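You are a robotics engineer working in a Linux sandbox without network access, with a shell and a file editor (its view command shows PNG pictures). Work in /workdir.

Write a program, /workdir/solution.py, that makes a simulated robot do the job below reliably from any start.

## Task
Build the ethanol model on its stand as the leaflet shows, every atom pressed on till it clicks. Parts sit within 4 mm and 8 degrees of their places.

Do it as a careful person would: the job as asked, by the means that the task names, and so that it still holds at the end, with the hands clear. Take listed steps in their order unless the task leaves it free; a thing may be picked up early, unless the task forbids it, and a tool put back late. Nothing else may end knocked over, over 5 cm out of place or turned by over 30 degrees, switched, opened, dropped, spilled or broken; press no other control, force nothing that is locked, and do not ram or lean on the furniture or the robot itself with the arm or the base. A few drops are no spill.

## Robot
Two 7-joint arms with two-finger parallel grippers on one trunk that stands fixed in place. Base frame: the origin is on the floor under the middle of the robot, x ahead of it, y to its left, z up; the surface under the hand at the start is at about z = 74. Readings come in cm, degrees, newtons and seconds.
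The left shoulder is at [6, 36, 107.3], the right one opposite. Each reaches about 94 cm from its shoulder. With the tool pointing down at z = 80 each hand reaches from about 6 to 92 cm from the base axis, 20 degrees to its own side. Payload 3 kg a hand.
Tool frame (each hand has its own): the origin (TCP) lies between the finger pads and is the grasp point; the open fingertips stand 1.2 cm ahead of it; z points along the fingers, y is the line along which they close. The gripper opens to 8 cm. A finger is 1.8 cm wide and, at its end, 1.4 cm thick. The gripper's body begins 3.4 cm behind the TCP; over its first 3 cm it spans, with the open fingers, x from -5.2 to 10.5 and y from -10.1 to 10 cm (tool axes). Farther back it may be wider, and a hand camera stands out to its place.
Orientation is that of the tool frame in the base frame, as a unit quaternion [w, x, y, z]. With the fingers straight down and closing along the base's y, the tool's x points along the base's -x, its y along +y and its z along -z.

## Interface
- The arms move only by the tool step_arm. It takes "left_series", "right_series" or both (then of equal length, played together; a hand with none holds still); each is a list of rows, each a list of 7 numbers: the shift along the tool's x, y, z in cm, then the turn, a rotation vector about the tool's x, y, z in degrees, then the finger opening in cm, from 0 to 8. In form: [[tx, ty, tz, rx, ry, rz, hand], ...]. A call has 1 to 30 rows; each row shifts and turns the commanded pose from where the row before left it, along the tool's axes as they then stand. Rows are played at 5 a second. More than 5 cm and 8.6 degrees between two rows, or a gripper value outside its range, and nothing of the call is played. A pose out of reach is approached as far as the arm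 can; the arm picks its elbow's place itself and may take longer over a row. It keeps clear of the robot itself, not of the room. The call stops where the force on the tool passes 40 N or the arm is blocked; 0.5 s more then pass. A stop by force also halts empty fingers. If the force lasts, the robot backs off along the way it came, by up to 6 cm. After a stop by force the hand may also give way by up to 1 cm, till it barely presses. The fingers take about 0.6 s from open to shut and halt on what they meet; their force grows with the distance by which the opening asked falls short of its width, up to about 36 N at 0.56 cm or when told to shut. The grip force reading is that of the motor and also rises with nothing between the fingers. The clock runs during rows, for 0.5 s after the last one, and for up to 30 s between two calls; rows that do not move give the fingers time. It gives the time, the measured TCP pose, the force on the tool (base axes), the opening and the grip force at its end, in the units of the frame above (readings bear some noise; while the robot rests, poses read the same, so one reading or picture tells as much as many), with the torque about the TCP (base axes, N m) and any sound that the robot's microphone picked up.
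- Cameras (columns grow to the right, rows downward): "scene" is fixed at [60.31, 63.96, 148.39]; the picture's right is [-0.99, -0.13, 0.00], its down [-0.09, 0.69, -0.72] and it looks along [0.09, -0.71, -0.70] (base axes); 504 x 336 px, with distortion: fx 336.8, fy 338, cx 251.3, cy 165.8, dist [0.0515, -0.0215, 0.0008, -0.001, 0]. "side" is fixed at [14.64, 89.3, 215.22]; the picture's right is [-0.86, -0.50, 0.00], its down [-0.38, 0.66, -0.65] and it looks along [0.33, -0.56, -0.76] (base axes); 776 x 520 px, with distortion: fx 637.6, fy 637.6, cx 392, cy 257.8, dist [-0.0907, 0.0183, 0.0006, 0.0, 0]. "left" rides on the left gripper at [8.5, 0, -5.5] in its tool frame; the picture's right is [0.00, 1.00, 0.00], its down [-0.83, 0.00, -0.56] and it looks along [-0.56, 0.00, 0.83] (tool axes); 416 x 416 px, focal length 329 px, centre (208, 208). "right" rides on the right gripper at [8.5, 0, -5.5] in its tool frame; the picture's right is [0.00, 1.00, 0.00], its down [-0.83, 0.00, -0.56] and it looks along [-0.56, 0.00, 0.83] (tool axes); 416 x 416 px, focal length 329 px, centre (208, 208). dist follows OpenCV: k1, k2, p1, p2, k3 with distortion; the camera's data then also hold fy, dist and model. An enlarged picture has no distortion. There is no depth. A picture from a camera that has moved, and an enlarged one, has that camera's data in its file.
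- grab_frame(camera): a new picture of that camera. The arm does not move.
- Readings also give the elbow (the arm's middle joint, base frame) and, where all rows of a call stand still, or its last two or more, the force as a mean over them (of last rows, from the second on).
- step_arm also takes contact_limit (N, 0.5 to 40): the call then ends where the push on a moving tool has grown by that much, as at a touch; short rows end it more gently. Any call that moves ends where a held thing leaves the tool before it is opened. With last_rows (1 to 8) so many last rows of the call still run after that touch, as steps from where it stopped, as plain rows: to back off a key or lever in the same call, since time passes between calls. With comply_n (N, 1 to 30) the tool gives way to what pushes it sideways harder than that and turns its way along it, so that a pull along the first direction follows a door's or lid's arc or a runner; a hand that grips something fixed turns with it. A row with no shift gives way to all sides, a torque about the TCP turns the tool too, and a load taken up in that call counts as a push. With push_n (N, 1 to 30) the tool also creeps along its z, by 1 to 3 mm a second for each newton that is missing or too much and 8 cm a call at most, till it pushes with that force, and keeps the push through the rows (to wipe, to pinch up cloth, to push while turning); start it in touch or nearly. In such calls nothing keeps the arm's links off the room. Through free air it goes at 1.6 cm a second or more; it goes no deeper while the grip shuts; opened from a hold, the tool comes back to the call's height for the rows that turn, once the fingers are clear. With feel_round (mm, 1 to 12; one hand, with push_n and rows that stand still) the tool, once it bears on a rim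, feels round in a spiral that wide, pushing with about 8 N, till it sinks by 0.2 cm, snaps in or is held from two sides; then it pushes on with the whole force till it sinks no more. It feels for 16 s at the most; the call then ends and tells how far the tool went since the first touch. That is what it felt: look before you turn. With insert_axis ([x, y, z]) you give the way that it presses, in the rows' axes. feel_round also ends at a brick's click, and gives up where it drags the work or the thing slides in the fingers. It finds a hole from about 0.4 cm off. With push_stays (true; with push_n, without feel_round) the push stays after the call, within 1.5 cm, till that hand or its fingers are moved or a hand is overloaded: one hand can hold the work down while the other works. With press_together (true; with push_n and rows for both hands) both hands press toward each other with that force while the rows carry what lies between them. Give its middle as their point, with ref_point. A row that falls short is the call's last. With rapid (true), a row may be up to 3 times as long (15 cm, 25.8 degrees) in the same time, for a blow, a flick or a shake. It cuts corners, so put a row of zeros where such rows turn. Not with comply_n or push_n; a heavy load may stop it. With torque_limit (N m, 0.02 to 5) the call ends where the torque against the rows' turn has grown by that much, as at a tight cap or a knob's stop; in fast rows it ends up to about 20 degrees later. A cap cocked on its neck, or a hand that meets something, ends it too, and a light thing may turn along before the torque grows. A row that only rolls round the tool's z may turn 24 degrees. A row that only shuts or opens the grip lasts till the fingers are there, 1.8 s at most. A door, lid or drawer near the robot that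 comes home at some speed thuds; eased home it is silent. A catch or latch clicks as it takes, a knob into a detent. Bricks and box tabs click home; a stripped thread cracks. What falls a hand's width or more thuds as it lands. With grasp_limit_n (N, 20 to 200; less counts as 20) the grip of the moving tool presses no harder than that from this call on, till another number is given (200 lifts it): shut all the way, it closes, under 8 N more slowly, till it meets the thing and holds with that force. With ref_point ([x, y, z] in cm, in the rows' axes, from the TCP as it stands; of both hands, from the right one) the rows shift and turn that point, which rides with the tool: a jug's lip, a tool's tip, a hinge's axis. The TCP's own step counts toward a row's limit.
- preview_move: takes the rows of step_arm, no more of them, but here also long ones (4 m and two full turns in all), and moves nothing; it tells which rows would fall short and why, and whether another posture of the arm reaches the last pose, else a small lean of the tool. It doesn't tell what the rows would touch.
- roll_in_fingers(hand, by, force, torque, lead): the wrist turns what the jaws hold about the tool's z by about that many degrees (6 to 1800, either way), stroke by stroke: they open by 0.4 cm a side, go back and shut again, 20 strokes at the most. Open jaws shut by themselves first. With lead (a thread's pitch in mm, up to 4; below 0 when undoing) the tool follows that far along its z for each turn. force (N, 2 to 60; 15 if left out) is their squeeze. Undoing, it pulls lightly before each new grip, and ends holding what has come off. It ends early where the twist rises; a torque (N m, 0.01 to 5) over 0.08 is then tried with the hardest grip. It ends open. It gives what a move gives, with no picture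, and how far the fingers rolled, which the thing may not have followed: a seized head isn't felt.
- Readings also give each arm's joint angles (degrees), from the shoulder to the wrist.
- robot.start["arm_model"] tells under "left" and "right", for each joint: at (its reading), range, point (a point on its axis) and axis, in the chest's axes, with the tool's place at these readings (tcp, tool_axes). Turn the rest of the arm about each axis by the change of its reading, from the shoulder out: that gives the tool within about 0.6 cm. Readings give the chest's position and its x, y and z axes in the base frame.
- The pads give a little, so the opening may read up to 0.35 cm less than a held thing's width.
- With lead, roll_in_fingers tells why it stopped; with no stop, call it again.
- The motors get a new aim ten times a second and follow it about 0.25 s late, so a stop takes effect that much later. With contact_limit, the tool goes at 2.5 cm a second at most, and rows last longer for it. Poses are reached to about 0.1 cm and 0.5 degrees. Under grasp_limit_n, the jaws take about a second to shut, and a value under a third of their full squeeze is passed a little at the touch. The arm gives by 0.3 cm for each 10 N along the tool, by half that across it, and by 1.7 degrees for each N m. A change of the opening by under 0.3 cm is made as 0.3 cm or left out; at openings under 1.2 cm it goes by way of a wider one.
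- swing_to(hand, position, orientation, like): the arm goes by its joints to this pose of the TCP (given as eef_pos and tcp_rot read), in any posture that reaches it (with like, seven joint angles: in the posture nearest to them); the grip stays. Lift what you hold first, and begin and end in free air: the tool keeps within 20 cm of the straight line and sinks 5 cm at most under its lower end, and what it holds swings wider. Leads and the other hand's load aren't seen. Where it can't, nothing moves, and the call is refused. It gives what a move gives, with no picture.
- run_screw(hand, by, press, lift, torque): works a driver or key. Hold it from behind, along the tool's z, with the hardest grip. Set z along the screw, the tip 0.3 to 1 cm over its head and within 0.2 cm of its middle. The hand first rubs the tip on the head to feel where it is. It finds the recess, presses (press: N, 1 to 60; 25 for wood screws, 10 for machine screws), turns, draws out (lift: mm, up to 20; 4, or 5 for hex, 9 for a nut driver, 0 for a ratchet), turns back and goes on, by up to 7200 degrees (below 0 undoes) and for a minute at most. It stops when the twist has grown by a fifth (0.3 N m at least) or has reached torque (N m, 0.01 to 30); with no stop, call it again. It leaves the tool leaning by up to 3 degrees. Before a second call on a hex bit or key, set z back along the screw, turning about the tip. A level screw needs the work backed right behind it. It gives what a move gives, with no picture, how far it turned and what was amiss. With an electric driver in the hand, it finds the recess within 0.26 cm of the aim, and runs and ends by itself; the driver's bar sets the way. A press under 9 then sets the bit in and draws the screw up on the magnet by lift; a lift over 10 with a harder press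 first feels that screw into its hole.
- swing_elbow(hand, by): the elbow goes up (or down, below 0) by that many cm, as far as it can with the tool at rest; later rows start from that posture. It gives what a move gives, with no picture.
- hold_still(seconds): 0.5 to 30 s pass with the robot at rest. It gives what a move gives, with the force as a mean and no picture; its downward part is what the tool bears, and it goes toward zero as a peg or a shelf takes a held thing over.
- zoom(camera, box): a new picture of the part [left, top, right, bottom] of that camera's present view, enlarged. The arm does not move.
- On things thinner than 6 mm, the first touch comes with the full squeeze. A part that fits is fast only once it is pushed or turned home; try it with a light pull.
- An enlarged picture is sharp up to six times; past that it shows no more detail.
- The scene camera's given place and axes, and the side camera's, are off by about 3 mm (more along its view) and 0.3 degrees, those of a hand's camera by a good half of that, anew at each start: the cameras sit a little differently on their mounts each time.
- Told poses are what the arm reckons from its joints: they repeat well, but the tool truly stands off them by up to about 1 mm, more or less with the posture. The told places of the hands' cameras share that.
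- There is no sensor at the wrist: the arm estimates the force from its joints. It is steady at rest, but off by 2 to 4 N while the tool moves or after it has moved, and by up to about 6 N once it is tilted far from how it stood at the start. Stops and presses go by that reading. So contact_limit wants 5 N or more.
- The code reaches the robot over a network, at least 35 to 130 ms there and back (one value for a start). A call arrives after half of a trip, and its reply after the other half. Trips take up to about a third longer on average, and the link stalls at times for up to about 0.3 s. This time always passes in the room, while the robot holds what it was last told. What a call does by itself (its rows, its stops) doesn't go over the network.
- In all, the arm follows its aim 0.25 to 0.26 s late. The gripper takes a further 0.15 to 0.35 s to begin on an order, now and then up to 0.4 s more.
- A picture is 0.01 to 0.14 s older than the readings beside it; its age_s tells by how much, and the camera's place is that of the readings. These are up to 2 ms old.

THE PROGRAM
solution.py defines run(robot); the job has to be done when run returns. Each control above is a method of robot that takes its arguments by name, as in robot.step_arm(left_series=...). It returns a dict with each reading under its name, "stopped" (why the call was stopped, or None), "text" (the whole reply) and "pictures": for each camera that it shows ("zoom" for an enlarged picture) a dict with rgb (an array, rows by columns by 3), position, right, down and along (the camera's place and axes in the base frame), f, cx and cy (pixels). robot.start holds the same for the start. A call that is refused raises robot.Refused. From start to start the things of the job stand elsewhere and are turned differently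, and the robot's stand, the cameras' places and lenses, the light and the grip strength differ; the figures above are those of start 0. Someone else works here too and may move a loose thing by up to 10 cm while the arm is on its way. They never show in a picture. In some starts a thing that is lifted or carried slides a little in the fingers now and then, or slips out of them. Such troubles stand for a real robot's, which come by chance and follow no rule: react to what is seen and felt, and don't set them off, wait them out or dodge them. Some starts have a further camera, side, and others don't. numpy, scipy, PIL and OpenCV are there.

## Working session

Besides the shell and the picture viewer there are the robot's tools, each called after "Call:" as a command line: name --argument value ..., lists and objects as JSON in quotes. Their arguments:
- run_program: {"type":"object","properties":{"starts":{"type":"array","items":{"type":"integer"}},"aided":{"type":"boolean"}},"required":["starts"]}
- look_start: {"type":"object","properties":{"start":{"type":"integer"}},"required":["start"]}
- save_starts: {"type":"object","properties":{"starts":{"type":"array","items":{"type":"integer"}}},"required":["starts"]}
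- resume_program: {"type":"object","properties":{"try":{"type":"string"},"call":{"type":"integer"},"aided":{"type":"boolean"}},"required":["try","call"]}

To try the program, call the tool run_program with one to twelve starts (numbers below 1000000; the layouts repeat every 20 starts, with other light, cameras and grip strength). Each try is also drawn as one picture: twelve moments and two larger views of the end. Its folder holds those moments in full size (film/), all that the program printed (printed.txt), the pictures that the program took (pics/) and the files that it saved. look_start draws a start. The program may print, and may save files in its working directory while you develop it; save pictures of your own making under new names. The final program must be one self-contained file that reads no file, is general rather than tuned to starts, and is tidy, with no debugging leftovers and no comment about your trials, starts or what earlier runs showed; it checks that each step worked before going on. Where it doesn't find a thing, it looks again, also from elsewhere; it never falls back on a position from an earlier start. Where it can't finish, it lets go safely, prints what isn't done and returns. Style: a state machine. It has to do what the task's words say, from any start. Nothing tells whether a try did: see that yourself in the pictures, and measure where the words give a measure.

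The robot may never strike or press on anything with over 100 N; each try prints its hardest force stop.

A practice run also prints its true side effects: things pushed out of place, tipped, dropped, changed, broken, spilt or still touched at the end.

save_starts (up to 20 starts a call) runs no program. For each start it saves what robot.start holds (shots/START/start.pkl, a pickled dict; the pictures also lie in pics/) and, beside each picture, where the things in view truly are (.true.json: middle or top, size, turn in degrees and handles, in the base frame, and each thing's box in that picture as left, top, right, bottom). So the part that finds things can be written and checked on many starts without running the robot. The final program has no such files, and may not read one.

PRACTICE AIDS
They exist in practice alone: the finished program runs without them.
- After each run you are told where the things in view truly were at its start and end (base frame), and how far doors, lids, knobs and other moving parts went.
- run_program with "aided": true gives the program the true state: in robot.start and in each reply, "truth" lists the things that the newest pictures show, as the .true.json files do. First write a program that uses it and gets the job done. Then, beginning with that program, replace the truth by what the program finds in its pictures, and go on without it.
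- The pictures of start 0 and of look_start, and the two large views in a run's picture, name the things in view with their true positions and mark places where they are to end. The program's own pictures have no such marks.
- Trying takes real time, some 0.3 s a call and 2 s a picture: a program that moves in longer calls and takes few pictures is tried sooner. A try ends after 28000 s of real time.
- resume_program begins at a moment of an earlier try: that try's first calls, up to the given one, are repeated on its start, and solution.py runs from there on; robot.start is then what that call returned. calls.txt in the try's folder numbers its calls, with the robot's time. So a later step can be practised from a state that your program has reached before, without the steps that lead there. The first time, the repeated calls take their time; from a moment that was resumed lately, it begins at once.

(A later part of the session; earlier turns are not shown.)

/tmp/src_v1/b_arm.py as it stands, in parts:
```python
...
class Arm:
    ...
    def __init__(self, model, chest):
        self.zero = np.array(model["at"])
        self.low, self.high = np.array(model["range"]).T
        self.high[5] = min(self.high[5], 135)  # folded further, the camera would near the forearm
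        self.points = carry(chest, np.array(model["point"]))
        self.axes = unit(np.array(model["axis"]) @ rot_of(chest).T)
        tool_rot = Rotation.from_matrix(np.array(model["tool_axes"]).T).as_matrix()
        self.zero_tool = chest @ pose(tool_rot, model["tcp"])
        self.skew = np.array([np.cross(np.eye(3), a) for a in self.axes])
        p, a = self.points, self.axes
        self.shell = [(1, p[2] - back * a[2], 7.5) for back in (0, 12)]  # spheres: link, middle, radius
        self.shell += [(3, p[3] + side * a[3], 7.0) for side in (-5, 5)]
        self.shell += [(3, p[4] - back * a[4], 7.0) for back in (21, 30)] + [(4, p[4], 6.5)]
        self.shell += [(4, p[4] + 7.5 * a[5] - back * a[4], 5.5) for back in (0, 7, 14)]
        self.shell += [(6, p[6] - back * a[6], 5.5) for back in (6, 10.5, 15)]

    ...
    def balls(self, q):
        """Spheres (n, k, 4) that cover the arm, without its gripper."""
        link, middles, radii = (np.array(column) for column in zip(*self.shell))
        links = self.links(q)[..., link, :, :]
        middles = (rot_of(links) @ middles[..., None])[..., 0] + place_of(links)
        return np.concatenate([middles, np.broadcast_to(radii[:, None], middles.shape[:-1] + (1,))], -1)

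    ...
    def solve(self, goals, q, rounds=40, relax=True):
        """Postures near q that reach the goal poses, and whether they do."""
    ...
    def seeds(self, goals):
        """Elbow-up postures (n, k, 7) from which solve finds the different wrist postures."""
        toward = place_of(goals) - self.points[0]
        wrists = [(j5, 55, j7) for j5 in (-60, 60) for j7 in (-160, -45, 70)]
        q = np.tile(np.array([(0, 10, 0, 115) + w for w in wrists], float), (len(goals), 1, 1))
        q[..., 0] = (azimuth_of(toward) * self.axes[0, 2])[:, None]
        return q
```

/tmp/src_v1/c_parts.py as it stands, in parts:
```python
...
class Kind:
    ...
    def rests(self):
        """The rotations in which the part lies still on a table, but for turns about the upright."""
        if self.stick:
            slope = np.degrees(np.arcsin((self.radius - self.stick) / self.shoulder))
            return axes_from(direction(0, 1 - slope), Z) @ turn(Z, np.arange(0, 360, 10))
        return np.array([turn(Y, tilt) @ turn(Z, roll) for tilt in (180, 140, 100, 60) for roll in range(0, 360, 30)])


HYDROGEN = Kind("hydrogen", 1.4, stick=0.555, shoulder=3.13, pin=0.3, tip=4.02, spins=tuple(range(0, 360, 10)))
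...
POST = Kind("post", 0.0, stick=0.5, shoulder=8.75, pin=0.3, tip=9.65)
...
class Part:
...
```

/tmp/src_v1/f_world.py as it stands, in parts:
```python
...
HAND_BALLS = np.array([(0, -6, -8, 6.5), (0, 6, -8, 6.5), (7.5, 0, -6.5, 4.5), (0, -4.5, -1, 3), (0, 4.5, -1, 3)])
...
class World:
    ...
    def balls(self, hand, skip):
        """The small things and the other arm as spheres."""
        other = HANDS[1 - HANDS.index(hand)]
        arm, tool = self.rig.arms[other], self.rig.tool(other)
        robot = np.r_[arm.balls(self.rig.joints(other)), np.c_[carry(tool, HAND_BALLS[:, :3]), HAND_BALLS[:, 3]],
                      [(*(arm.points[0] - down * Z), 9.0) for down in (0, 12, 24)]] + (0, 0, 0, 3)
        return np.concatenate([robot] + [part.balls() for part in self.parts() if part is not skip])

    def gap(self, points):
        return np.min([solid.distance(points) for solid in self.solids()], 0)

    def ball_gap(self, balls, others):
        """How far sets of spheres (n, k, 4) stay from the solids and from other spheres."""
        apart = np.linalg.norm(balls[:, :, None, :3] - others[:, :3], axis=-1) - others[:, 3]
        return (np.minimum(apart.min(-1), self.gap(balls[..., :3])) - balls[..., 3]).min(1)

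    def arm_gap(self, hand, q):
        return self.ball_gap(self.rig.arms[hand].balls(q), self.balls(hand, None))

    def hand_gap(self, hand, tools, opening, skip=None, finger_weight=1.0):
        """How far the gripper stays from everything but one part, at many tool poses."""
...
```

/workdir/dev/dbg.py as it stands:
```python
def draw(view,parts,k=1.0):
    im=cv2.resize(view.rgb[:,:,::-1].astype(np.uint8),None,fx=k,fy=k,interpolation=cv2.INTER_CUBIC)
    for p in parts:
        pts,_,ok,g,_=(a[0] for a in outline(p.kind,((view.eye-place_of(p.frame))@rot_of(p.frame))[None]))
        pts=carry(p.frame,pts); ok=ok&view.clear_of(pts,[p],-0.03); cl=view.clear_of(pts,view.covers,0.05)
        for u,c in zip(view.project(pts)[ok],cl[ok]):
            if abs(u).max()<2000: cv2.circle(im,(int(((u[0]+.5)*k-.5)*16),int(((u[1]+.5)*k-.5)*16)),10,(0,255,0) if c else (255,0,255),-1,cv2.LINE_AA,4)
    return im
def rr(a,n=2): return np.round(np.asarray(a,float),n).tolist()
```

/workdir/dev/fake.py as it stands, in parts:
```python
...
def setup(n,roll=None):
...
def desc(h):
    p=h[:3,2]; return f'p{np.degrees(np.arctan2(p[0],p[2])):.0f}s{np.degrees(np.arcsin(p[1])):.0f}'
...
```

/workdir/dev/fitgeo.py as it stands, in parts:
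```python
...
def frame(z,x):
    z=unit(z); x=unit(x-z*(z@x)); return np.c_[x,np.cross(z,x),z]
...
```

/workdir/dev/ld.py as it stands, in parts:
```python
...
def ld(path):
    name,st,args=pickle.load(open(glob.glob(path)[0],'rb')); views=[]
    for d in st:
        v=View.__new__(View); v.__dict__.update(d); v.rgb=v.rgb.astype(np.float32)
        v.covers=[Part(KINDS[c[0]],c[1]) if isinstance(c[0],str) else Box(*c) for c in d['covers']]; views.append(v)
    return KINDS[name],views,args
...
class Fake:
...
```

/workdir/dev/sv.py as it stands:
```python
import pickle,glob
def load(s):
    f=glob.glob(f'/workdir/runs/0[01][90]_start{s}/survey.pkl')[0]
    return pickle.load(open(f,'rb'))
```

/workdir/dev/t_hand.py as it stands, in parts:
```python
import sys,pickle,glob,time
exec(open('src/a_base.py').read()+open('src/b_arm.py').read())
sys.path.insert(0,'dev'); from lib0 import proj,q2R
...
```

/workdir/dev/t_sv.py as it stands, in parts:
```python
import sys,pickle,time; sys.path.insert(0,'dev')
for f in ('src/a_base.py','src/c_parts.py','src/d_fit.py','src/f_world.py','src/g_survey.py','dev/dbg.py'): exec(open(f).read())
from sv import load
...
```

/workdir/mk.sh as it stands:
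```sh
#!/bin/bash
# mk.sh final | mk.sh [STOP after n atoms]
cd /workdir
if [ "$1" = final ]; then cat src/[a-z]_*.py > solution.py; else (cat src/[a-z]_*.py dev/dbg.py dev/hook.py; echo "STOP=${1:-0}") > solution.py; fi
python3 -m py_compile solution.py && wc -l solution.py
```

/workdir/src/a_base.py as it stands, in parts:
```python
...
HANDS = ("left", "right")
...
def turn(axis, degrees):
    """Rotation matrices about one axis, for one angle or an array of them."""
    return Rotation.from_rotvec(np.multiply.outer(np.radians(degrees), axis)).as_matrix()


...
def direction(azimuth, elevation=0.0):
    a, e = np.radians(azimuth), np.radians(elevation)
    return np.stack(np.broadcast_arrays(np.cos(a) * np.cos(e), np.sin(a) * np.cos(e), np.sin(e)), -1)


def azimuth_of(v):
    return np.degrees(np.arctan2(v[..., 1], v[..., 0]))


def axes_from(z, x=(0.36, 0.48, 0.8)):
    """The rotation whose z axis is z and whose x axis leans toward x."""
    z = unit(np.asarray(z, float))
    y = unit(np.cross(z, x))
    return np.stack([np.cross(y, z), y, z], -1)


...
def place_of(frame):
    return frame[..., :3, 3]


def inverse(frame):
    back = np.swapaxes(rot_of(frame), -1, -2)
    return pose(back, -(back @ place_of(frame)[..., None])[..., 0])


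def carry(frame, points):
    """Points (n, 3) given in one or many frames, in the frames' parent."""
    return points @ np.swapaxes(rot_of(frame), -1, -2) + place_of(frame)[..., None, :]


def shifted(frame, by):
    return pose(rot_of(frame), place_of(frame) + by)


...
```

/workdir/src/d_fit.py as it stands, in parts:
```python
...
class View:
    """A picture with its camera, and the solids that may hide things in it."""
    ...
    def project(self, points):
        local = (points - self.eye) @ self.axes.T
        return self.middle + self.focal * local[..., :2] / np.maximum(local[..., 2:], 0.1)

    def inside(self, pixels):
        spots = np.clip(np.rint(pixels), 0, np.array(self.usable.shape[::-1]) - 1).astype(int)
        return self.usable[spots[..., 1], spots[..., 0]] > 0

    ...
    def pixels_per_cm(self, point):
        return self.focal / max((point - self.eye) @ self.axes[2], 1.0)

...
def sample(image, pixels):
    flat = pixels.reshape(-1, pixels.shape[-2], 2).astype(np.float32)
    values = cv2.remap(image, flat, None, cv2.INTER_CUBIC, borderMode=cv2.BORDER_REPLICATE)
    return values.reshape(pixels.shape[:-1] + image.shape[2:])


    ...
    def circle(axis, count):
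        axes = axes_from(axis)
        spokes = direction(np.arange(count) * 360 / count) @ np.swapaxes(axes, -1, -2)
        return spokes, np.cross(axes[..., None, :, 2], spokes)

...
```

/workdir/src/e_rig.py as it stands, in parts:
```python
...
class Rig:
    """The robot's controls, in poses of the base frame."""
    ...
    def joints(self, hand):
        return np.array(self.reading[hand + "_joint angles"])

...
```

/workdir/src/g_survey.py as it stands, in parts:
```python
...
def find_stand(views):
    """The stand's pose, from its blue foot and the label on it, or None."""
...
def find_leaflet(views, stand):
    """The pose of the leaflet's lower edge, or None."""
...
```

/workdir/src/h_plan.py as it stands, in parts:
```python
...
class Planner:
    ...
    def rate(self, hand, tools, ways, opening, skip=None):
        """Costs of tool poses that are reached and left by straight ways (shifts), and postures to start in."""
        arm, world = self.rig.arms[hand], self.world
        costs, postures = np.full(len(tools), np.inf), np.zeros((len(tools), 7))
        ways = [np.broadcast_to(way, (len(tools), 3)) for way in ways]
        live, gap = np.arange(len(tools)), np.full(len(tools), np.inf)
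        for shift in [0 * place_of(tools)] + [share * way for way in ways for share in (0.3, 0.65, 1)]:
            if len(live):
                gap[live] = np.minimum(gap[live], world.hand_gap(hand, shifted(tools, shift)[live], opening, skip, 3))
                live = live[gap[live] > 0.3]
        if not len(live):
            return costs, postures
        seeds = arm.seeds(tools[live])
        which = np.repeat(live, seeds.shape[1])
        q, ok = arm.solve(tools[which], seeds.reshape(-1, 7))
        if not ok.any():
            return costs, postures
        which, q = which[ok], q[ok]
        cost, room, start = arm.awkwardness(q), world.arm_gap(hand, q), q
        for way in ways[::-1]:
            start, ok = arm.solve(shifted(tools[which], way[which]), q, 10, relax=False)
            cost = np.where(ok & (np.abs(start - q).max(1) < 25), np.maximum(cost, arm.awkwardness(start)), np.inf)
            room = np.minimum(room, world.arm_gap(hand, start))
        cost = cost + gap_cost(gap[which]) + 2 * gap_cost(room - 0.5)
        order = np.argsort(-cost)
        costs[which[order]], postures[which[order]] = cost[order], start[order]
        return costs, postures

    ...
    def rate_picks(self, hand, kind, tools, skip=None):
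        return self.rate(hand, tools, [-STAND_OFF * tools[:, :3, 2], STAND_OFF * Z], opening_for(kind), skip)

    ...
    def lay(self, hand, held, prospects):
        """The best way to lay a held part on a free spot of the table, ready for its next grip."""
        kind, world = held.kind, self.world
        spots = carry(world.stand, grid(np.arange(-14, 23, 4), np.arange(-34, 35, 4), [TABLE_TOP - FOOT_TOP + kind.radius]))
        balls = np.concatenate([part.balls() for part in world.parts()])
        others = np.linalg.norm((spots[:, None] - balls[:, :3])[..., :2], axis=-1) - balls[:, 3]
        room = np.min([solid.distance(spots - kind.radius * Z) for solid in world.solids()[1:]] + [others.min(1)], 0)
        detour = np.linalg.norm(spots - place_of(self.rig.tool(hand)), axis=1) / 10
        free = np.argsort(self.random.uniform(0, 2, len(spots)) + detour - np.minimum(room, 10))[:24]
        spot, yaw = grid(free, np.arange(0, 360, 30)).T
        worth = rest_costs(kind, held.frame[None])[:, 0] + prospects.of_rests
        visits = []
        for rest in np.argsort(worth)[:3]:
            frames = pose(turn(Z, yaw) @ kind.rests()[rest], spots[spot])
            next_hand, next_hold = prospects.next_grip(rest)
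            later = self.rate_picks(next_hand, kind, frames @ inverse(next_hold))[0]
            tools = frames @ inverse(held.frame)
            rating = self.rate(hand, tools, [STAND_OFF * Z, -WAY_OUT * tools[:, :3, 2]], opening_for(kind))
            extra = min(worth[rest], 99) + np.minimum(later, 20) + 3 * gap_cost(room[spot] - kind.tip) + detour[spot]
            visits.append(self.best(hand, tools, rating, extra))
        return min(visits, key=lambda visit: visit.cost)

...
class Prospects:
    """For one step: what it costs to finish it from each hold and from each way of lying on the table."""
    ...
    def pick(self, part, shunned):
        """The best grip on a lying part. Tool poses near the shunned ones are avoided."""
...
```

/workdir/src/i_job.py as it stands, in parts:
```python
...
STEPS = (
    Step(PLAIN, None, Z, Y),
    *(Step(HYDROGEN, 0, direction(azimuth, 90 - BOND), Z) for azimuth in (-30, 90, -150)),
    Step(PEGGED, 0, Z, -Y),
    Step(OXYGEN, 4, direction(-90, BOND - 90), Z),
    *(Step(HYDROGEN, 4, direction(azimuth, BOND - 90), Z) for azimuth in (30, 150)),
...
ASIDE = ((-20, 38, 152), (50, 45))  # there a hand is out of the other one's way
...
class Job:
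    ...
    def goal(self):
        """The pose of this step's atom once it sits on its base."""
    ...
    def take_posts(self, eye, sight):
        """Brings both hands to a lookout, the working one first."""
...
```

```bash
cd /workdir && python3 - <<'E'
import pickle,numpy as np
s=pickle.load(open('shots/0/start.pkl','rb'))
for h in ('left','right'):
    m=s['arm_model'][h]; print(h,m['at'],m['range']); print(np.round(m['axis'],2).tolist()); print(np.round(m['point'],1).tolist())
print(s['pictures'].keys())
E
cat > /tmp/c.py <<'E'
exec(open('/workdir/dev/ld.py').read())
import json
ims=[]
for n in (0,5):
  s=pickle.load(open(f'/workdir/shots/{n}/start.pkl','rb')); rig=Rig(Fake(s))
  for cam in ('side','scene'):
    if cam not in s['pictures']: continue
    v=View(s['pictures'][cam]); im=np.ascontiguousarray(s['pictures'][cam]['rgb'][:,:,::-1]).copy()
    for h in HANDS:
        for *c,r in rig.arms[h].balls(rig.joints(h)):
            p=v.project(np.array(c)); cv2.circle(im,(int(p[0]),int(p[1])),int(r*v.pixels_per_cm(np.array(c))),(0,0,255) if h=='left' else (255,0,0),1)
    ims.append(cv2.resize(im,(776,520)))
while len(ims)<4: ims.append(0*ims[0])
cv2.imwrite('/tmp/m.png',np.vstack([np.hstack(ims[:2]),np.hstack(ims[2:4])]))
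E
python3 /tmp/c.py
```

```text
left [4.86, -3.16, 2.76, 125.05, 0.16, 58.07, 7.49] [[-164.0, 164.0], [-99.0, 99.0], [-164.0, 164.0], [6.0, 174.0], [-164.0, 164.0], [-33.0, 179.0], [-209.0, 119.0]]
[[0.0, 0.0, -1.0], [0.08, 1.0, 0.0], [0.06, -0.0, -1.0], [0.13, 0.99, 0.0], [-0.84, 0.11, 0.53], [0.13, 0.99, 0.0], [-0.0, -0.0, 1.0]]
[[6.0, 36.0, 0.0], [6.0, 36.0, 0.0], [4.3, 36.2, 31.6], [12.4, 35.1, 32.0], [49.1, 30.2, 18.7], [49.1, 30.2, 18.7], [57.8, 29.0, 8.0]]
right [9.35, 8.28, 4.67, 104.84, -0.73, 66.89, 14.29] [[-164.0, 164.0], [-99.0, 99.0], [-164.0, 164.0], [6.0, 174.0], [-164.0, 164.0], [-33.0, 179.0], [-209.0, 119.0]]
[[0.0, 0.0, 1.0], [-0.16, 0.99, 0.0], [0.14, 0.02, 0.99], [-0.24, 0.97, 0.01], [0.89, 0.23, -0.39], [-0.25, 0.97, 0.0], [0.0, 0.0, -1.0]]
[[6.0, -36.0, 0.0], [6.0, -36.0, 0.0], [10.5, -35.3, 31.3], [18.4, -33.3, 30.1], [55.8, -23.9, 22.6], [55.8, -23.9, 22.6], [64.3, -21.7, 11.9]]
dict_keys(['scene', 'right', 'left', 'side'])
```

View /tmp/m.png

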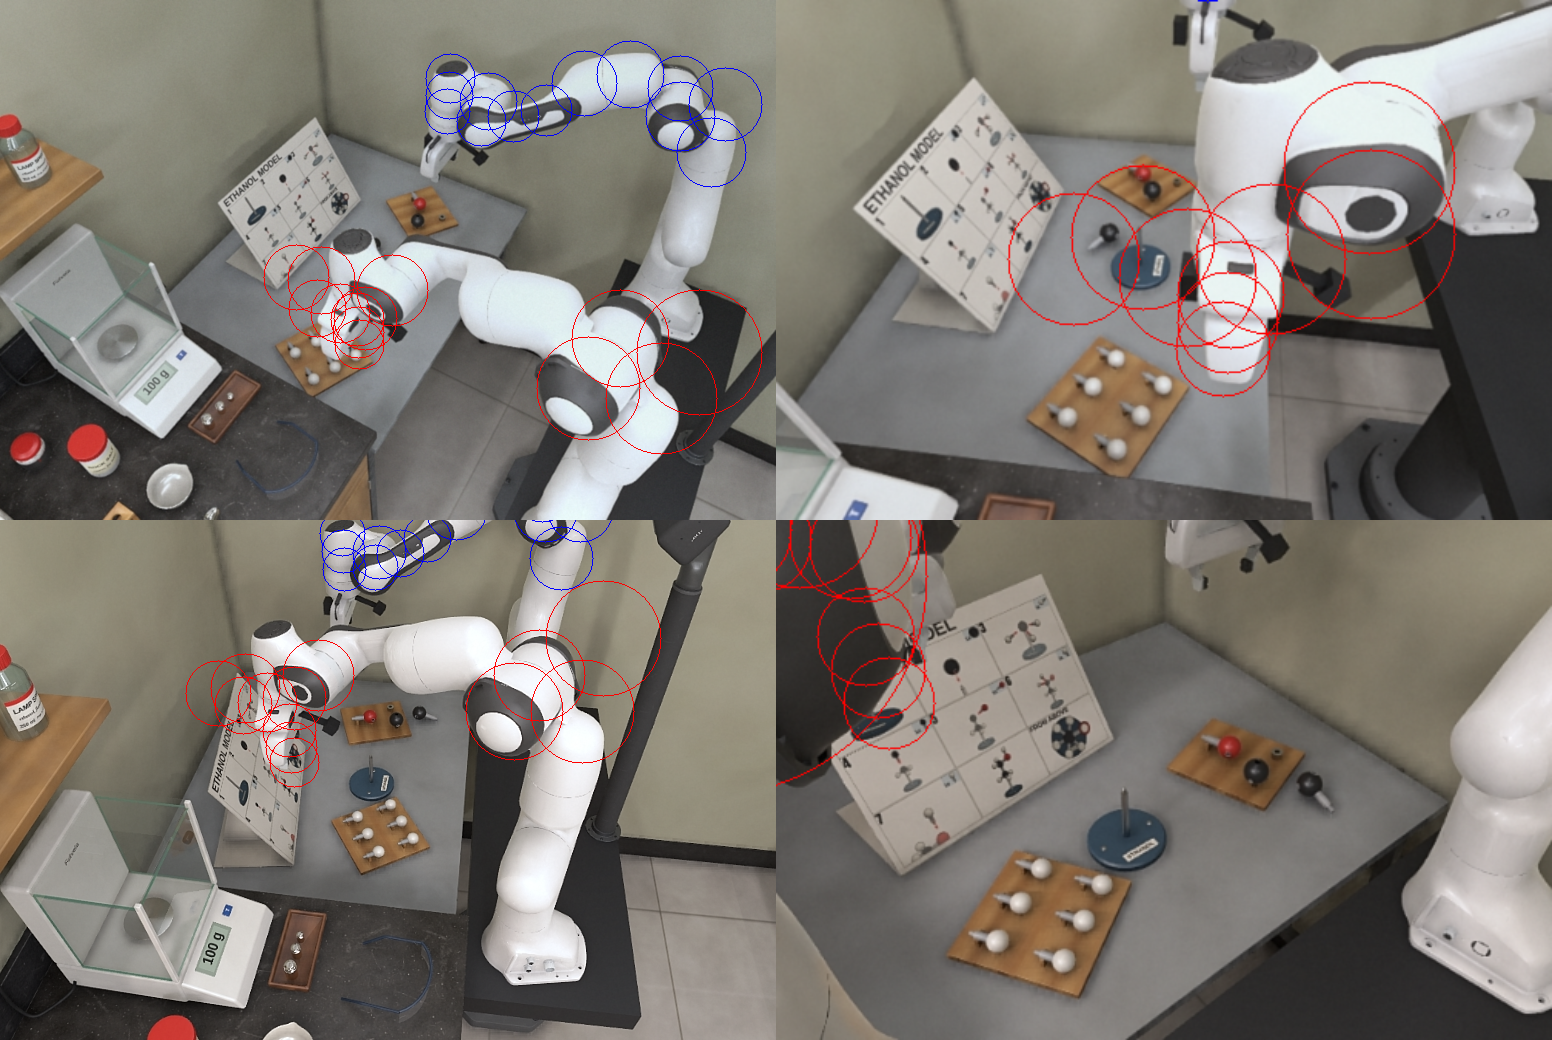

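```bash
cd /workdir && python3 - <<'E'
p='src/b_arm.py'; s=open(p).read()
s=s.replace("        p, a = self.points, self.axes\n","        p, a = self.points, self.axes * np.sign(self.axes[0, 2])  # the left arm mirrors the right one\n")
open(p,'w').write(s)
E
python3 /tmp/c.py
(OMP_NUM_THREADS=1 python3 dev/fake.py 0 1 3 6 8 11 14 5 15 16 > /tmp/fake_a.txt 2>&1 &) ; (OMP_NUM_THREADS=1 python3 dev/fake.py 18 17 19 12 2 4 7 9 10 13 > /tmp/fake_b.txt 2>&1 &)
```

```text
(no output)
```

View /tmp/m.png

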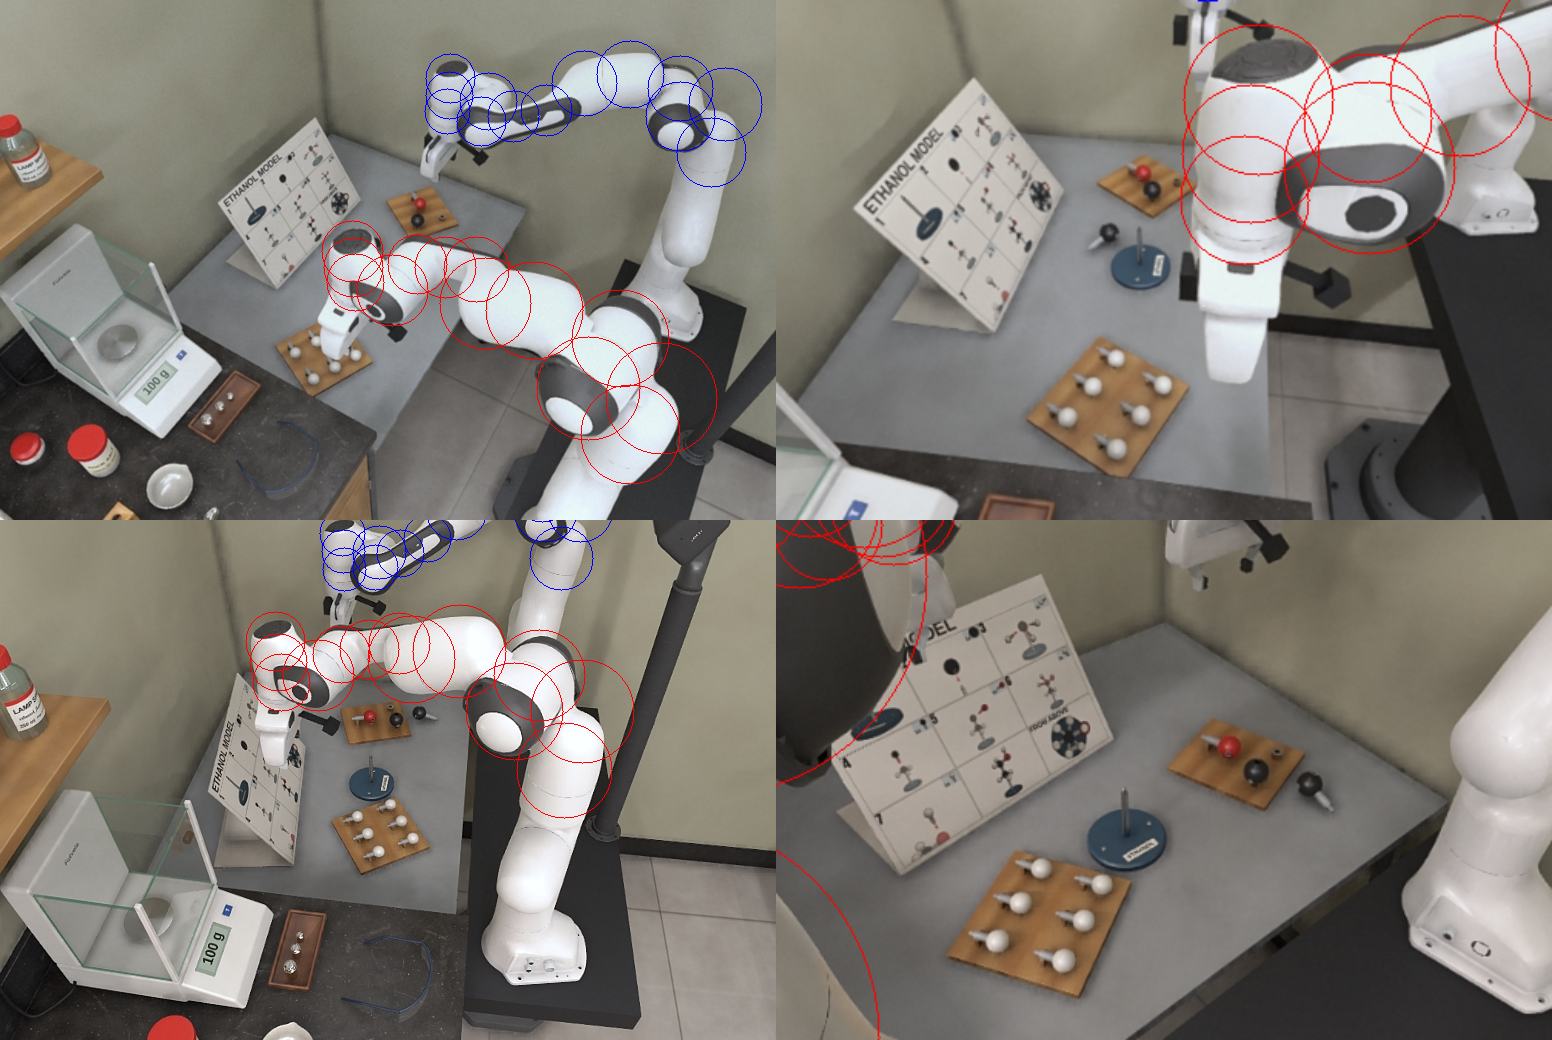

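```bash
cd /workdir && cat dev/sv.py; ls runs | head -50; ls runs/013*/pics | head -20
```

```text
import pickle,glob
def load(s):
    f=glob.glob(f'/workdir/runs/0[01][90]_start{s}/survey.pkl')[0]
    return pickle.load(open(f,'rb'))
002_start1
003_start1
004_start0
004_start14
005_start2
006_start2
007_start4
008_start4
009_start0
009_start1
009_start2
009_start3
009_start4
009_start5
009_start6
009_start7
009_start8
009_start9
010_start10
010_start11
010_start12
010_start13
010_start14
010_start15
010_start16
010_start17
010_start18
010_start19
011_start4
012_start4
013_start4
014_start0
014_start1
014_start17
014_start3
000_left.json
000_left.png
000_right.json
000_right.png
000_scene.json
000_scene.png
000_side.json
000_side.png
004_left.json
004_left.png
005_right.json
005_right.png
007_left.json
007_left.png
008_right.json
008_right.png
009_zoom.json
009_zoom.png
010_zoom.json
010_zoom.png
```

```bash
cd /workdir && cat > /tmp/c.py <<'E'
exec(open('/workdir/dev/ld.py').read())
sys.path.insert(0,'/workdir/dev')
from sv import load
ims=[]
for n in (0,3,5,8,12,17):
    pics,S,truth=load(n); views=[View(p[0]) for p in pics[2:]]
    st=find_stand(views); lf=find_leaflet(views,st)
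    s=pickle.load(open(f'/workdir/shots/{n}/start.pkl','rb'))
    u,v=np.meshgrid(np.linspace(21,-21,630),np.linspace(1,0,444))
    P=carry(lf,np.c_[13.4*v.ravel(),u.ravel(),26.5*v.ravel()]).reshape(444,630,3)
    best=max(views,key=lambda w:w.inside(w.project(P)).mean())
    ims.append(np.clip(sample(best.rgb,best.project(P)),0,255)[:,:,::-1].astype(np.uint8))
cv2.imwrite('/tmp/m.png',np.vstack([np.hstack(ims[:2]),np.hstack(ims[2:4]),np.hstack(ims[4:])]))
E
python3 /tmp/c.py; ls runs/00[2-6]*/pics/*zoom.png | head -20
```

```text
runs/002_start1/pics/001_zoom.png
runs/002_start1/pics/005_zoom.png
runs/002_start1/pics/006_zoom.png
runs/002_start1/pics/007_zoom.png
runs/002_start1/pics/008_zoom.png
runs/002_start1/pics/009_zoom.png
runs/002_start1/pics/010_zoom.png
runs/003_start1/pics/003_zoom.png
runs/003_start1/pics/004_zoom.png
runs/003_start1/pics/005_zoom.png
runs/003_start1/pics/006_zoom.png
runs/003_start1/pics/007_zoom.png
runs/003_start1/pics/008_zoom.png
runs/003_start1/pics/009_zoom.png
runs/003_start1/pics/010_zoom.png
runs/003_start1/pics/014_zoom.png
runs/003_start1/pics/016_zoom.png
runs/003_start1/pics/019_zoom.png
runs/003_start1/pics/021_zoom.png
runs/003_start1/pics/024_zoom.png
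```

View /tmp/m.png

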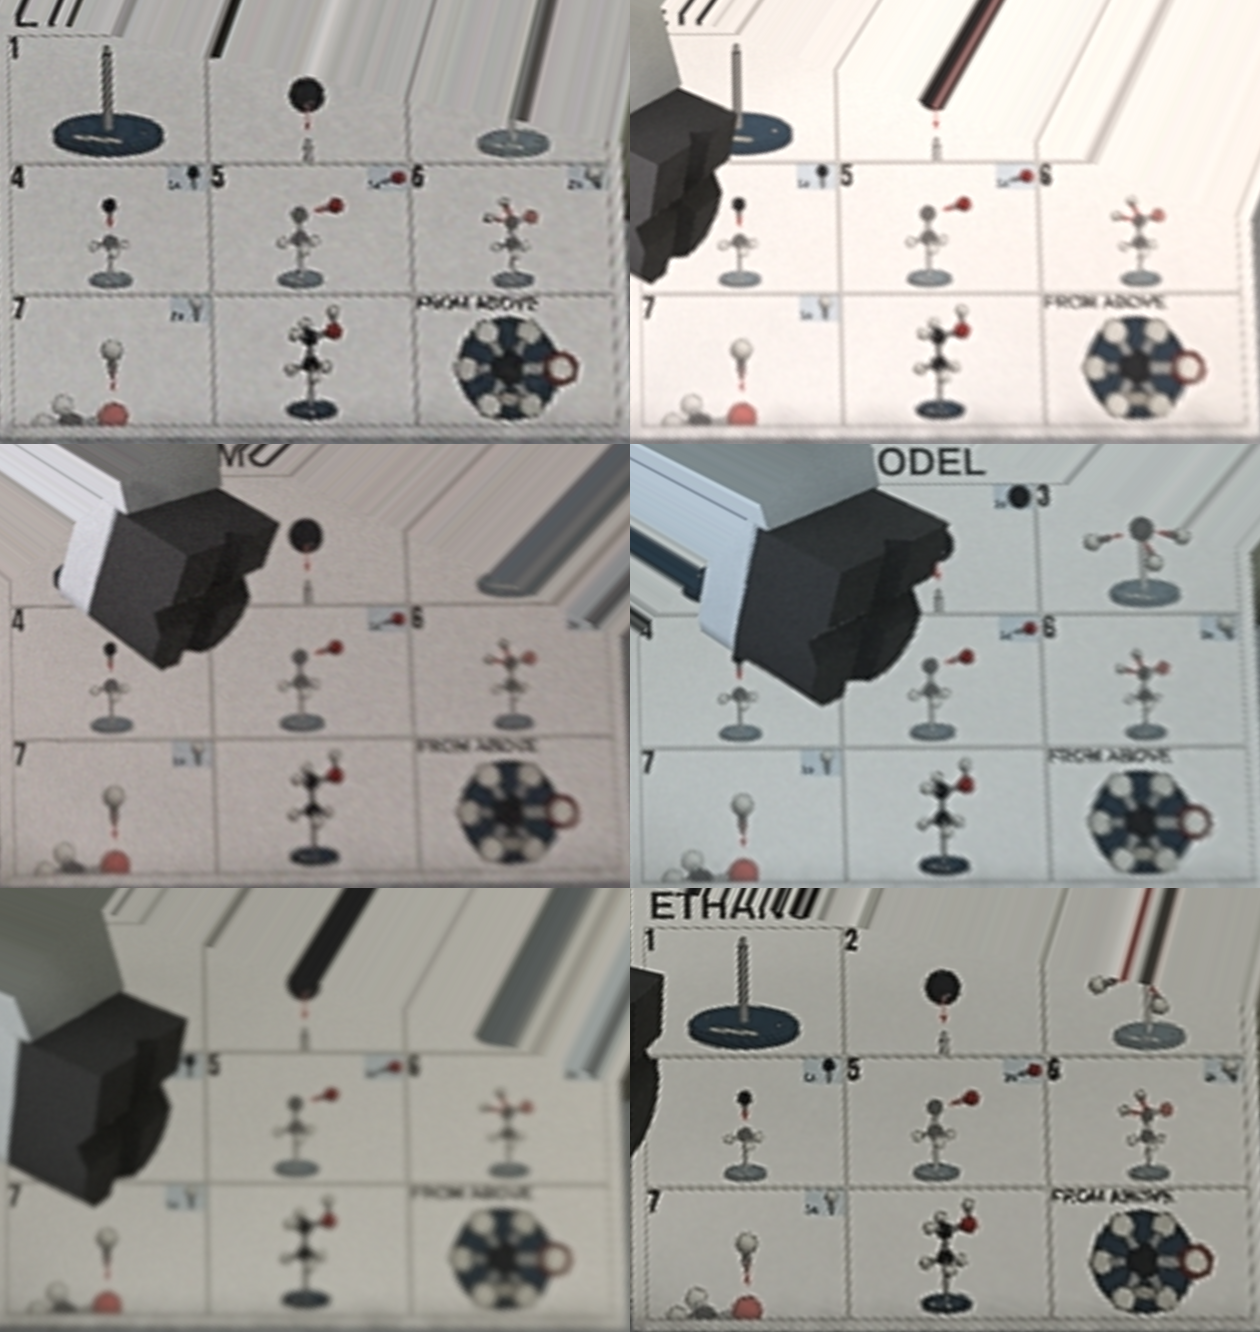

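```bash
cd /workdir && ls runs/014_start1 | grep -v '^f[0-9]'; cat runs/014_start1/printed.txt | tail -20 | cut -c1-300; sleep 420; cat /tmp/fake_a.txt /tmp/fake_b.txt | cut -c1-250
```

```text
calls.txt
film
film.png
log.txt
pics
printed.txt
solution.py
Step 1: no free way was found for the right arm.
The ethanol model is built.
real 937
0 pl:R1.3p20s0 hy:R4.1p70s10 hy:L2.6p80s0 hy:L2.4p90s10 pe:R2.4p30s10 ox:R14.8p70s-40>lay15.7 ox:R11.0p-70s-30>lay7.7 ox:R3.7p30s10 hy:L2.4p90s10 hy:L3.6p70s20 TROUBLE no grip on the hydrogen was found 129 87s
1 pl:R2.9p20s-10 hy:R1.8p90s-0 hy:R1.8p90s-0 hy:L2.1p90s10 pe:R6.5p30s-30 ox:R10.9p-100s40>lay11.0 ox:R3.4p30s20 hy:R2.1p80s-0 hy:R2.5p90s-0 hy:R4.3p100s-30 118 75s
3 pl:L1.5p20s0 hy:R1.9p90s0 hy:R1.8p90s0 hy:R2.3p90s-10 pe:L4.6p40s20 ox:L11.2p80s-40>lay21.5 ox:R4.3p60s30 hy:R2.0p80s0 hy:R2.3p80s-10 hy:R2.6p90s0 122 87s
6 pl:L1.4p20s0 hy:R1.8p90s0 hy:R1.8p90s0 hy:L2.2p90s0 pe:R5.3p60s-30 ox:L11.0p60s-40>lay23.6 ox:L11.2p-60s40>lay10.0 ox:R3.6p30s20 hy:R2.1p80s0 hy:R2.2p80s-10 hy:R2.7p70s10 131 95s
8 pl:L1.7p20s10 hy:R1.9p90s-0 hy:R1.9p90s-0 hy:L1.9p90s-0 pe:R3.7p50s-0 ox:L11.4p60s-40>lay28.5 ox:R7.5p80s30 hy:R2.2p80s-0 hy:R2.5p80s-10 hy:R2.5p80s-0 123 74s
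18 pl:R1.9p20s0 hy:R2.1p90s0 hy:R2.1p80s0 hy:L1.9p90s0 pe:R4.0p30s-20 ox:R13.2p70s-40>lay12.2 ox:R6.7p30s10 hy:L1.9p90s0 hy:R2.1p80s0 hy:R2.7p70s0 149 75s
17 pl:R1.5p20s0 hy:R2.2p80s-10 hy:R2.9p90s20 hy:L1.9p90s-0 pe:R3.8p30s10 ox:R12.0p-90s40>lay10.4 ox:R4.8p30s20 hy:L2.0p80s-0 hy:L2.3p80s10 hy:R4.1p60s10 150 74s
19 pl:L1.4p20s0 hy:R1.9p90s-0 hy:R2.2p80s-0 hy:L2.0p90s-0 pe:R4.5p40s-30 ox:R12.1p-100s40>lay10.8 ox:R4.8p30s20 hy:L1.9p90s-0 hy:R2.3p80s-0 hy:R3.9p60s10 142 87s
12 pl:L1.5p20s0 hy:R1.8p90s0 hy:R1.8p90s0 hy:L2.1p90s0 pe:L3.4p50s-10 ox:R10.8p-100s40>lay10.6 ox:R3.7p30s20 hy:R2.0p80s0 hy:R4.2p60s30 hy:R5.3p50s30 113 91s
2 pl:L1.3p20s0 hy:R1.8p90s-0 hy:R1.8p90s-0 hy:L2.2p90s-0 pe:R2.8p40s-0 ox:L11.1p-90s40>lay28.7 ox:R4.0p60s30 hy:R1.9p80s-0 hy:R2.3p80s-0 hy:R2.3p80s-0 134 74s
```

```bash
cd /workdir && python3 - <<'E'
p='src/f_world.py'; s=open(p).read()
s=s.replace('''        """The small things and the other arm as spheres."""
        other = HANDS[1 - HANDS.index(hand)]
        arm, tool = self.rig.arms[other], self.rig.tool(other)
        robot = np.r_[arm.balls(self.rig.joints(other)), np.c_[carry(tool, HAND_BALLS[:, :3]), HAND_BALLS[:, 3]],
                      [(*(arm.points[0] - down * Z), 9.0) for down in (0, 12, 24)]] + (0, 0, 0, 3)
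        return np.concatenate([robot] + [part.balls() for part in self.parts() if part is not skip])
''','''        """The small things and the other arm as spheres. `skip` is a part or a hand to leave out."""
        other = HANDS[1 - HANDS.index(hand)]
        arm, tool = self.rig.arms[other], self.rig.tool(other)
        robot = [[(*(arm.points[0] - down * Z), 9.0) for down in (0, 12, 24)]]
        if skip != other:
            robot += [arm.balls(self.rig.joints(other)), np.c_[carry(tool, HAND_BALLS[:, :3]), HAND_BALLS[:, 3]]]
        parts = [part.balls() for part in self.parts() if part is not skip]
        return np.concatenate([np.concatenate(robot) + (0, 0, 0, 3)] + parts)
''').replace('''    def arm_gap(self, hand, q):
        return self.ball_gap(self.rig.arms[hand].balls(q), self.balls(hand, None))''','''    def arm_gap(self, hand, q, skip=None):
        return self.ball_gap(self.rig.arms[hand].balls(q), self.balls(hand, skip))''')
open(p,'w').write(s)
p='src/h_plan.py'; s=open(p).read()
s=s.replace("world.arm_gap(hand, q), q","world.arm_gap(hand, q, skip), q").replace("world.arm_gap(hand, start))","world.arm_gap(hand, start, skip))")
s=s.replace("frames @ inverse(next_hold))[0]","frames @ inverse(next_hold), hand)[0]")
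open(p,'w').write(s)
E
cat > /tmp/b.py <<'E'
import sys; sys.argv=['x']; __name__='m'
exec(open('dev/fake.py').read())
J=setup(0); W=J.world; J.take_posts(*ASIDE)
for i in range(9):
    st=STEPS[i]; J.base=Part(POST,W.stand) if st.parent is None else W.built[st.parent]; g=J.goal()
    if i==8:
        P=Prospects(J.planner,st.kind,g); print(i,{h:(int(np.isfinite(c).sum()),rr(c.min(),1),desc(P.holds[c.argmin()])) for h,c in P.of_pressing.items()},rr(P.of_rests.min(),1))
        Hs=[p for p in W.loose if p.kind is HYDROGEN]
        for part in (Hs[0],Hs[3]):
                W.loose=[part]
                v=P.pick(part,[]); print(rr(place_of(part.frame),1),rr(azimuth_of(part.frame[:3,2]),0),v.hand,rr(v.cost,1),v.hand and (desc(inverse(v.tool)@part.frame),rr(v.posture,0)))
                h='left'; A=J.rig.arms[h]
                T=part.frame@inverse(P.holds); live=P.possible&(T[:,2,2]<-.5); T=T[live]; H=P.holds[live]
                hg=W.hand_gap(h,T,3.9,part,3)
                for t,hh,gg in zip(T[hg>0],H[hg>0],hg[hg>0]):
                    q,ok=A.solve(np.repeat(t[None],6,0),A.seeds(t[None])[0])
                    if part is Hs[0]: print('  ',desc(hh),rr(t[:3,2]),rr(gg),rr(W.hand_gap(h,np.array([shifted(t,-5.5*t[:3,2]),shifted(t,5.5*Z)]),3.9,part,3),1),rr(W.arm_gap(h,q[ok]),1) if ok.any() else None, rr(W.gap(A.balls(q[ok][0])[:,:3])-A.balls(q[ok][0])[:,3],0) if ok.any() else '')
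    W.built.append(Part(st.kind,g))
E
python3 /tmp/b.py | cut -c1-220 | tail -40
```

```text
8 {'left': (2124, 0.5, 'p30s0'), 'right': (2592, 0.4, 'p10s0')} 1.7
[71.2, 30.6, 76.4] -25.0 left inf ('p-110s0', [0.0, 0.0, 0.0, 0.0, 0.0, 0.0, 0.0])
   p-110s30 [-0.2, 0.28, -0.94] 0.83 [2.6, 1.1] [8.4, 8.4, 8.3, 8.4, 8.4, 8.4] [29.0, 29.0, 21.0, 25.0, 15.0, 20.0, 8.0, 15.0, 16.0, 18.0, 8.0, 11.0, 13.0]
   p-110s20 [-0.24, 0.24, -0.94] 0.83 [2.2, 0.9] [7.7, 7.7, 7.7, 7.7, 7.7, 7.7] [29.0, 28.0, 20.0, 24.0, 15.0, 20.0, 8.0, 15.0, 16.0, 18.0, 8.0, 10.0, 12.0]
   p-100s30 [-0.1, 0.14, -0.98] 0.16 [0.9, 0.2] [6.0, 5.9, 5.8, 6.2, 6.0, 5.9] [31.0, 30.0, 23.0, 26.0, 14.0, 21.0, 6.0, 13.0, 15.0, 17.0, 6.0, 8.0, 10.0]
   p-100s20 [-0.12, 0.12, -0.98] 0.32 [1.0, 0.4] [5.8, 5.8, 5.7, 5.9, 5.9, 5.8] [31.0, 30.0, 22.0, 26.0, 14.0, 20.0, 6.0, 13.0, 15.0, 17.0, 6.0, 8.0, 10.0]
   p100s-20 [-0.12, 0.12, -0.98] 0.32 [1.0, 0.4] [4.4, 4.4, 4.4] [29.0, 28.0, 21.0, 24.0, 12.0, 18.0, 4.0, 12.0, 12.0, 14.0, 6.0, 8.0, 10.0]
   p100s-30 [-0.1, 0.14, -0.98] 1.19 [2.2, 1.5] None 
   p110s-20 [-0.24, 0.24, -0.94] 0.83 [2.2, 0.9] [7.1, 7.1, 7.2] [27.0, 27.0, 18.0, 23.0, 13.0, 18.0, 7.0, 14.0, 14.0, 15.0, 8.0, 10.0, 12.0]
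   p110s-30 [-0.2, 0.28, -0.94] 0.83 [3.6, 2.1] None 
[79.5, 26.7, 76.4] -25.0 left 6.1 ('p70s20', [-1.0, 44.0, 8.0, 101.0, -17.0, 17.0, -165.0])
```

```bash
cd /workdir && python3 - <<'E'
s=open('/tmp/b.py').read()
a=s.index("                for t,hh,gg")
s=s[:a]+'''                c=J.planner.rate_picks(h,HYDROGEN,T,part)[0]
                for j in np.nonzero(hg>.3)[0]:
                    if part is Hs[0]: print('  ',desc(H[j]),rr(c[j],1),rr(P.of_laying[live][j],1),rr(P.of_pressing[h][live][j],1),rr(P.near_table[:,live][:,j].min()))
    W.built.append(Part(st.kind,g))
'''
open('/tmp/b.py','w').write(s)
E
python3 /tmp/b.py | cut -c1-220 | tail -40;  cat /tmp/fake_a.txt /tmp/fake_b.txt | cut -c1-250 | grep -vE "^(0|1|3|6|8|18|17|19|12|2) "
```

```text
8 {'left': (2124, 0.5, 'p30s0'), 'right': (2592, 0.4, 'p10s0')} 1.7
[71.2, 30.6, 76.4] -25.0 left inf ('p-110s0', [0.0, 0.0, 0.0, 0.0, 0.0, 0.0, 0.0])
   p-110s30 1.6 inf inf inf
   p-110s20 1.7 inf inf inf
   p-100s20 3.6 inf inf inf
   p100s-20 inf inf 4.3 inf
   p100s-30 inf inf 3.5 inf
   p110s-20 5.4 inf inf inf
   p110s-30 inf inf 5.8 inf
[79.5, 26.7, 76.4] -25.0 left 6.1 ('p70s20', [-1.0, 44.0, 8.0, 101.0, -17.0, 17.0, -165.0])
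11 pl:L1.6p20s10 hy:R1.8p90s-0 hy:R2.0p80s-0 hy:L2.0p90s-0 pe:R4.0p30s-30 ox:R11.0p-100s40>lay9.9 ox:R4.6p30s20 hy:L2.1p80s-0 hy:R2.3p80s-0 hy:R3.7p60s10 131 72s
4 pl:L1.5p20s0 hy:R1.8p90s-0 hy:R1.9p90s-0 hy:R2.2p90s-0 pe:R9.4p70s-40>lay8.2 pe:R2.1p40s-10 ox:R10.9p-100s40>lay10.1 ox:R4.0p30s20 hy:R1.9p80s-0 hy:R2.1p80s-0 hy:R2.4p80s-0 147 101s
```

```bash
cd /workdir && python3 - <<'E'
p='src/c_parts.py'; s=open(p).read()
s=s.replace('''        """The rotations in which the part lies still on a table, but for turns about the upright."""
        if self.stick:
            slope = np.degrees(np.arcsin((self.radius - self.stick) / self.shoulder))
            return axes_from(direction(0, 1 - slope), Z) @ turn(Z, np.arange(0, 360, 10))
''','''        """The rotations in which the part can be left on a table, but for turns about the upright."""
        if self.stick:
            slope = 1 - np.degrees(np.arcsin((self.radius - self.stick) / self.shoulder))
            slopes = [slope] if self.holes else [slope, 0]  # with no holes to keep in place, the peg may be let sink
            return (axes_from(direction(0, slopes), Z)[:, None] @ turn(Z, np.arange(0, 360, 10))).reshape(-1, 3, 3)
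''')
open(p,'w').write(s)
E
sleep 200; cat /tmp/fake_a.txt /tmp/fake_b.txt | cut -c1-250 | grep -vE "^(0|1|3|6|8|18|17|19|12|2|11|4) "; pkill -f fake.py; (OMP_NUM_THREADS=1 python3 dev/fake.py 0 3 > /tmp/fake_a.txt 2>&1 &) ; OMP_NUM_THREADS=1 python3 dev/fake.py 6 8 ; sleep 20; cat /tmp/fake_a.txt
```

```text
14 pl:L1.5p20s0 hy:R1.8p90s0 hy:R1.8p90s0 hy:L2.2p90s10 pe:R7.4p20s20 ox:L11.3p-100s40>lay15.8 ox:R4.1p30s10 hy:R2.2p80s0 hy:R2.5p80s-10 hy:R3.7p90s-30 119 93s
5 pl:L1.2p20s0 hy:R3.8p80s-30 hy:R2.1p90s-0 hy:R2.7p90s-10 pe:R5.2p30s10 ox:R11.1p-100s40>lay9.8 ox:R4.5p60s30 hy:R2.3p90s-0 hy:R2.4p90s-0 hy:R2.6p80s-0 117 82s
15 pl:L1.3p20s0 hy:R1.9p90s-0 hy:R1.8p90s-0 hy:L1.8p90s-0 pe:L2.7p30s0 ox:L11.0p-80s40>lay16.1 ox:R3.9p60s30 hy:R2.0p80s0 hy:L2.3p90s-0 hy:R2.5p80s0 122 85s
7 pl:R2.1p20s-10 hy:L2.3p90s10 hy:R1.9p90s-0 hy:L1.8p90s-0 pe:R8.3p60s30 ox:R10.6p-100s40>lay10.5 ox:R3.5p30s20 hy:L2.2p80s0 hy:R2.2p90s-0 hy:R2.3p80s0 112 97s
9 pl:R2.1p10s-10 hy:R1.8p90s-0 hy:R1.9p90s-0 hy:L2.2p90s-0 pe:R5.8p20s20 ox:R10.6p-100s40>lay10.6 ox:R3.7p30s20 hy:R2.1p80s-0 hy:R2.2p80s-10 hy:R2.4p80s-0 115 70s
10 pl:L1.6p20s0 hy:R1.9p90s-0 hy:R1.8p90s-0 hy:R2.3p90s-0 pe:L3.4p40s30 ox:R10.7p-100s40>lay10.0 ox:R4.0p30s20 hy:R2.0p80s0 hy:R2.1p80s-10 hy:R2.3p80s0 120 73s
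6 pl:L1.4p20s0 hy:R1.8p90s0 hy:R1.8p90s0 hy:L2.2p90s0 pe:R5.3p60s-30 ox:L11.0p60s-40>lay10.5 ox:R3.3p30s20 hy:R2.0p80s0 hy:R2.2p80s-10 hy:R2.7p70s10 120 82s
8 pl:L1.7p20s10 hy:R1.9p90s-0 hy:R1.8p90s-0 hy:L1.9p90s-0 pe:R3.7p50s-0 ox:L11.4p60s-40>lay10.4 ox:R3.3p30s20 hy:R2.2p80s-0 hy:R2.5p80s-10 hy:R2.5p80s-0 120 73s
0 pl:R1.2p20s0 hy:R4.1p70s10 hy:L2.6p80s0 hy:L2.4p90s10 pe:R2.4p30s10 ox:R14.8p70s-40>lay15.7 ox:R11.0p-70s-30>lay7.7 ox:R3.7p30s10 hy:L2.4p90s10 hy:L3.6p70s20 hy:L10.8p-110s30>lay9.3 hy:R2.4p80s0 153 93s
3 pl:L1.5p20s0 hy:R1.9p90s0 hy:R1.8p90s0 hy:R2.3p90s-10 pe:L4.6p40s20 ox:L11.2p80s-40>lay9.8 ox:R4.5p30s20 hy:R2.0p80s0 hy:R2.3p80s-10 hy:R2.6p90s0 114 80s
```

```bash
cd /workdir && ./mk.sh 0
```

```text
1703 solution.py
```

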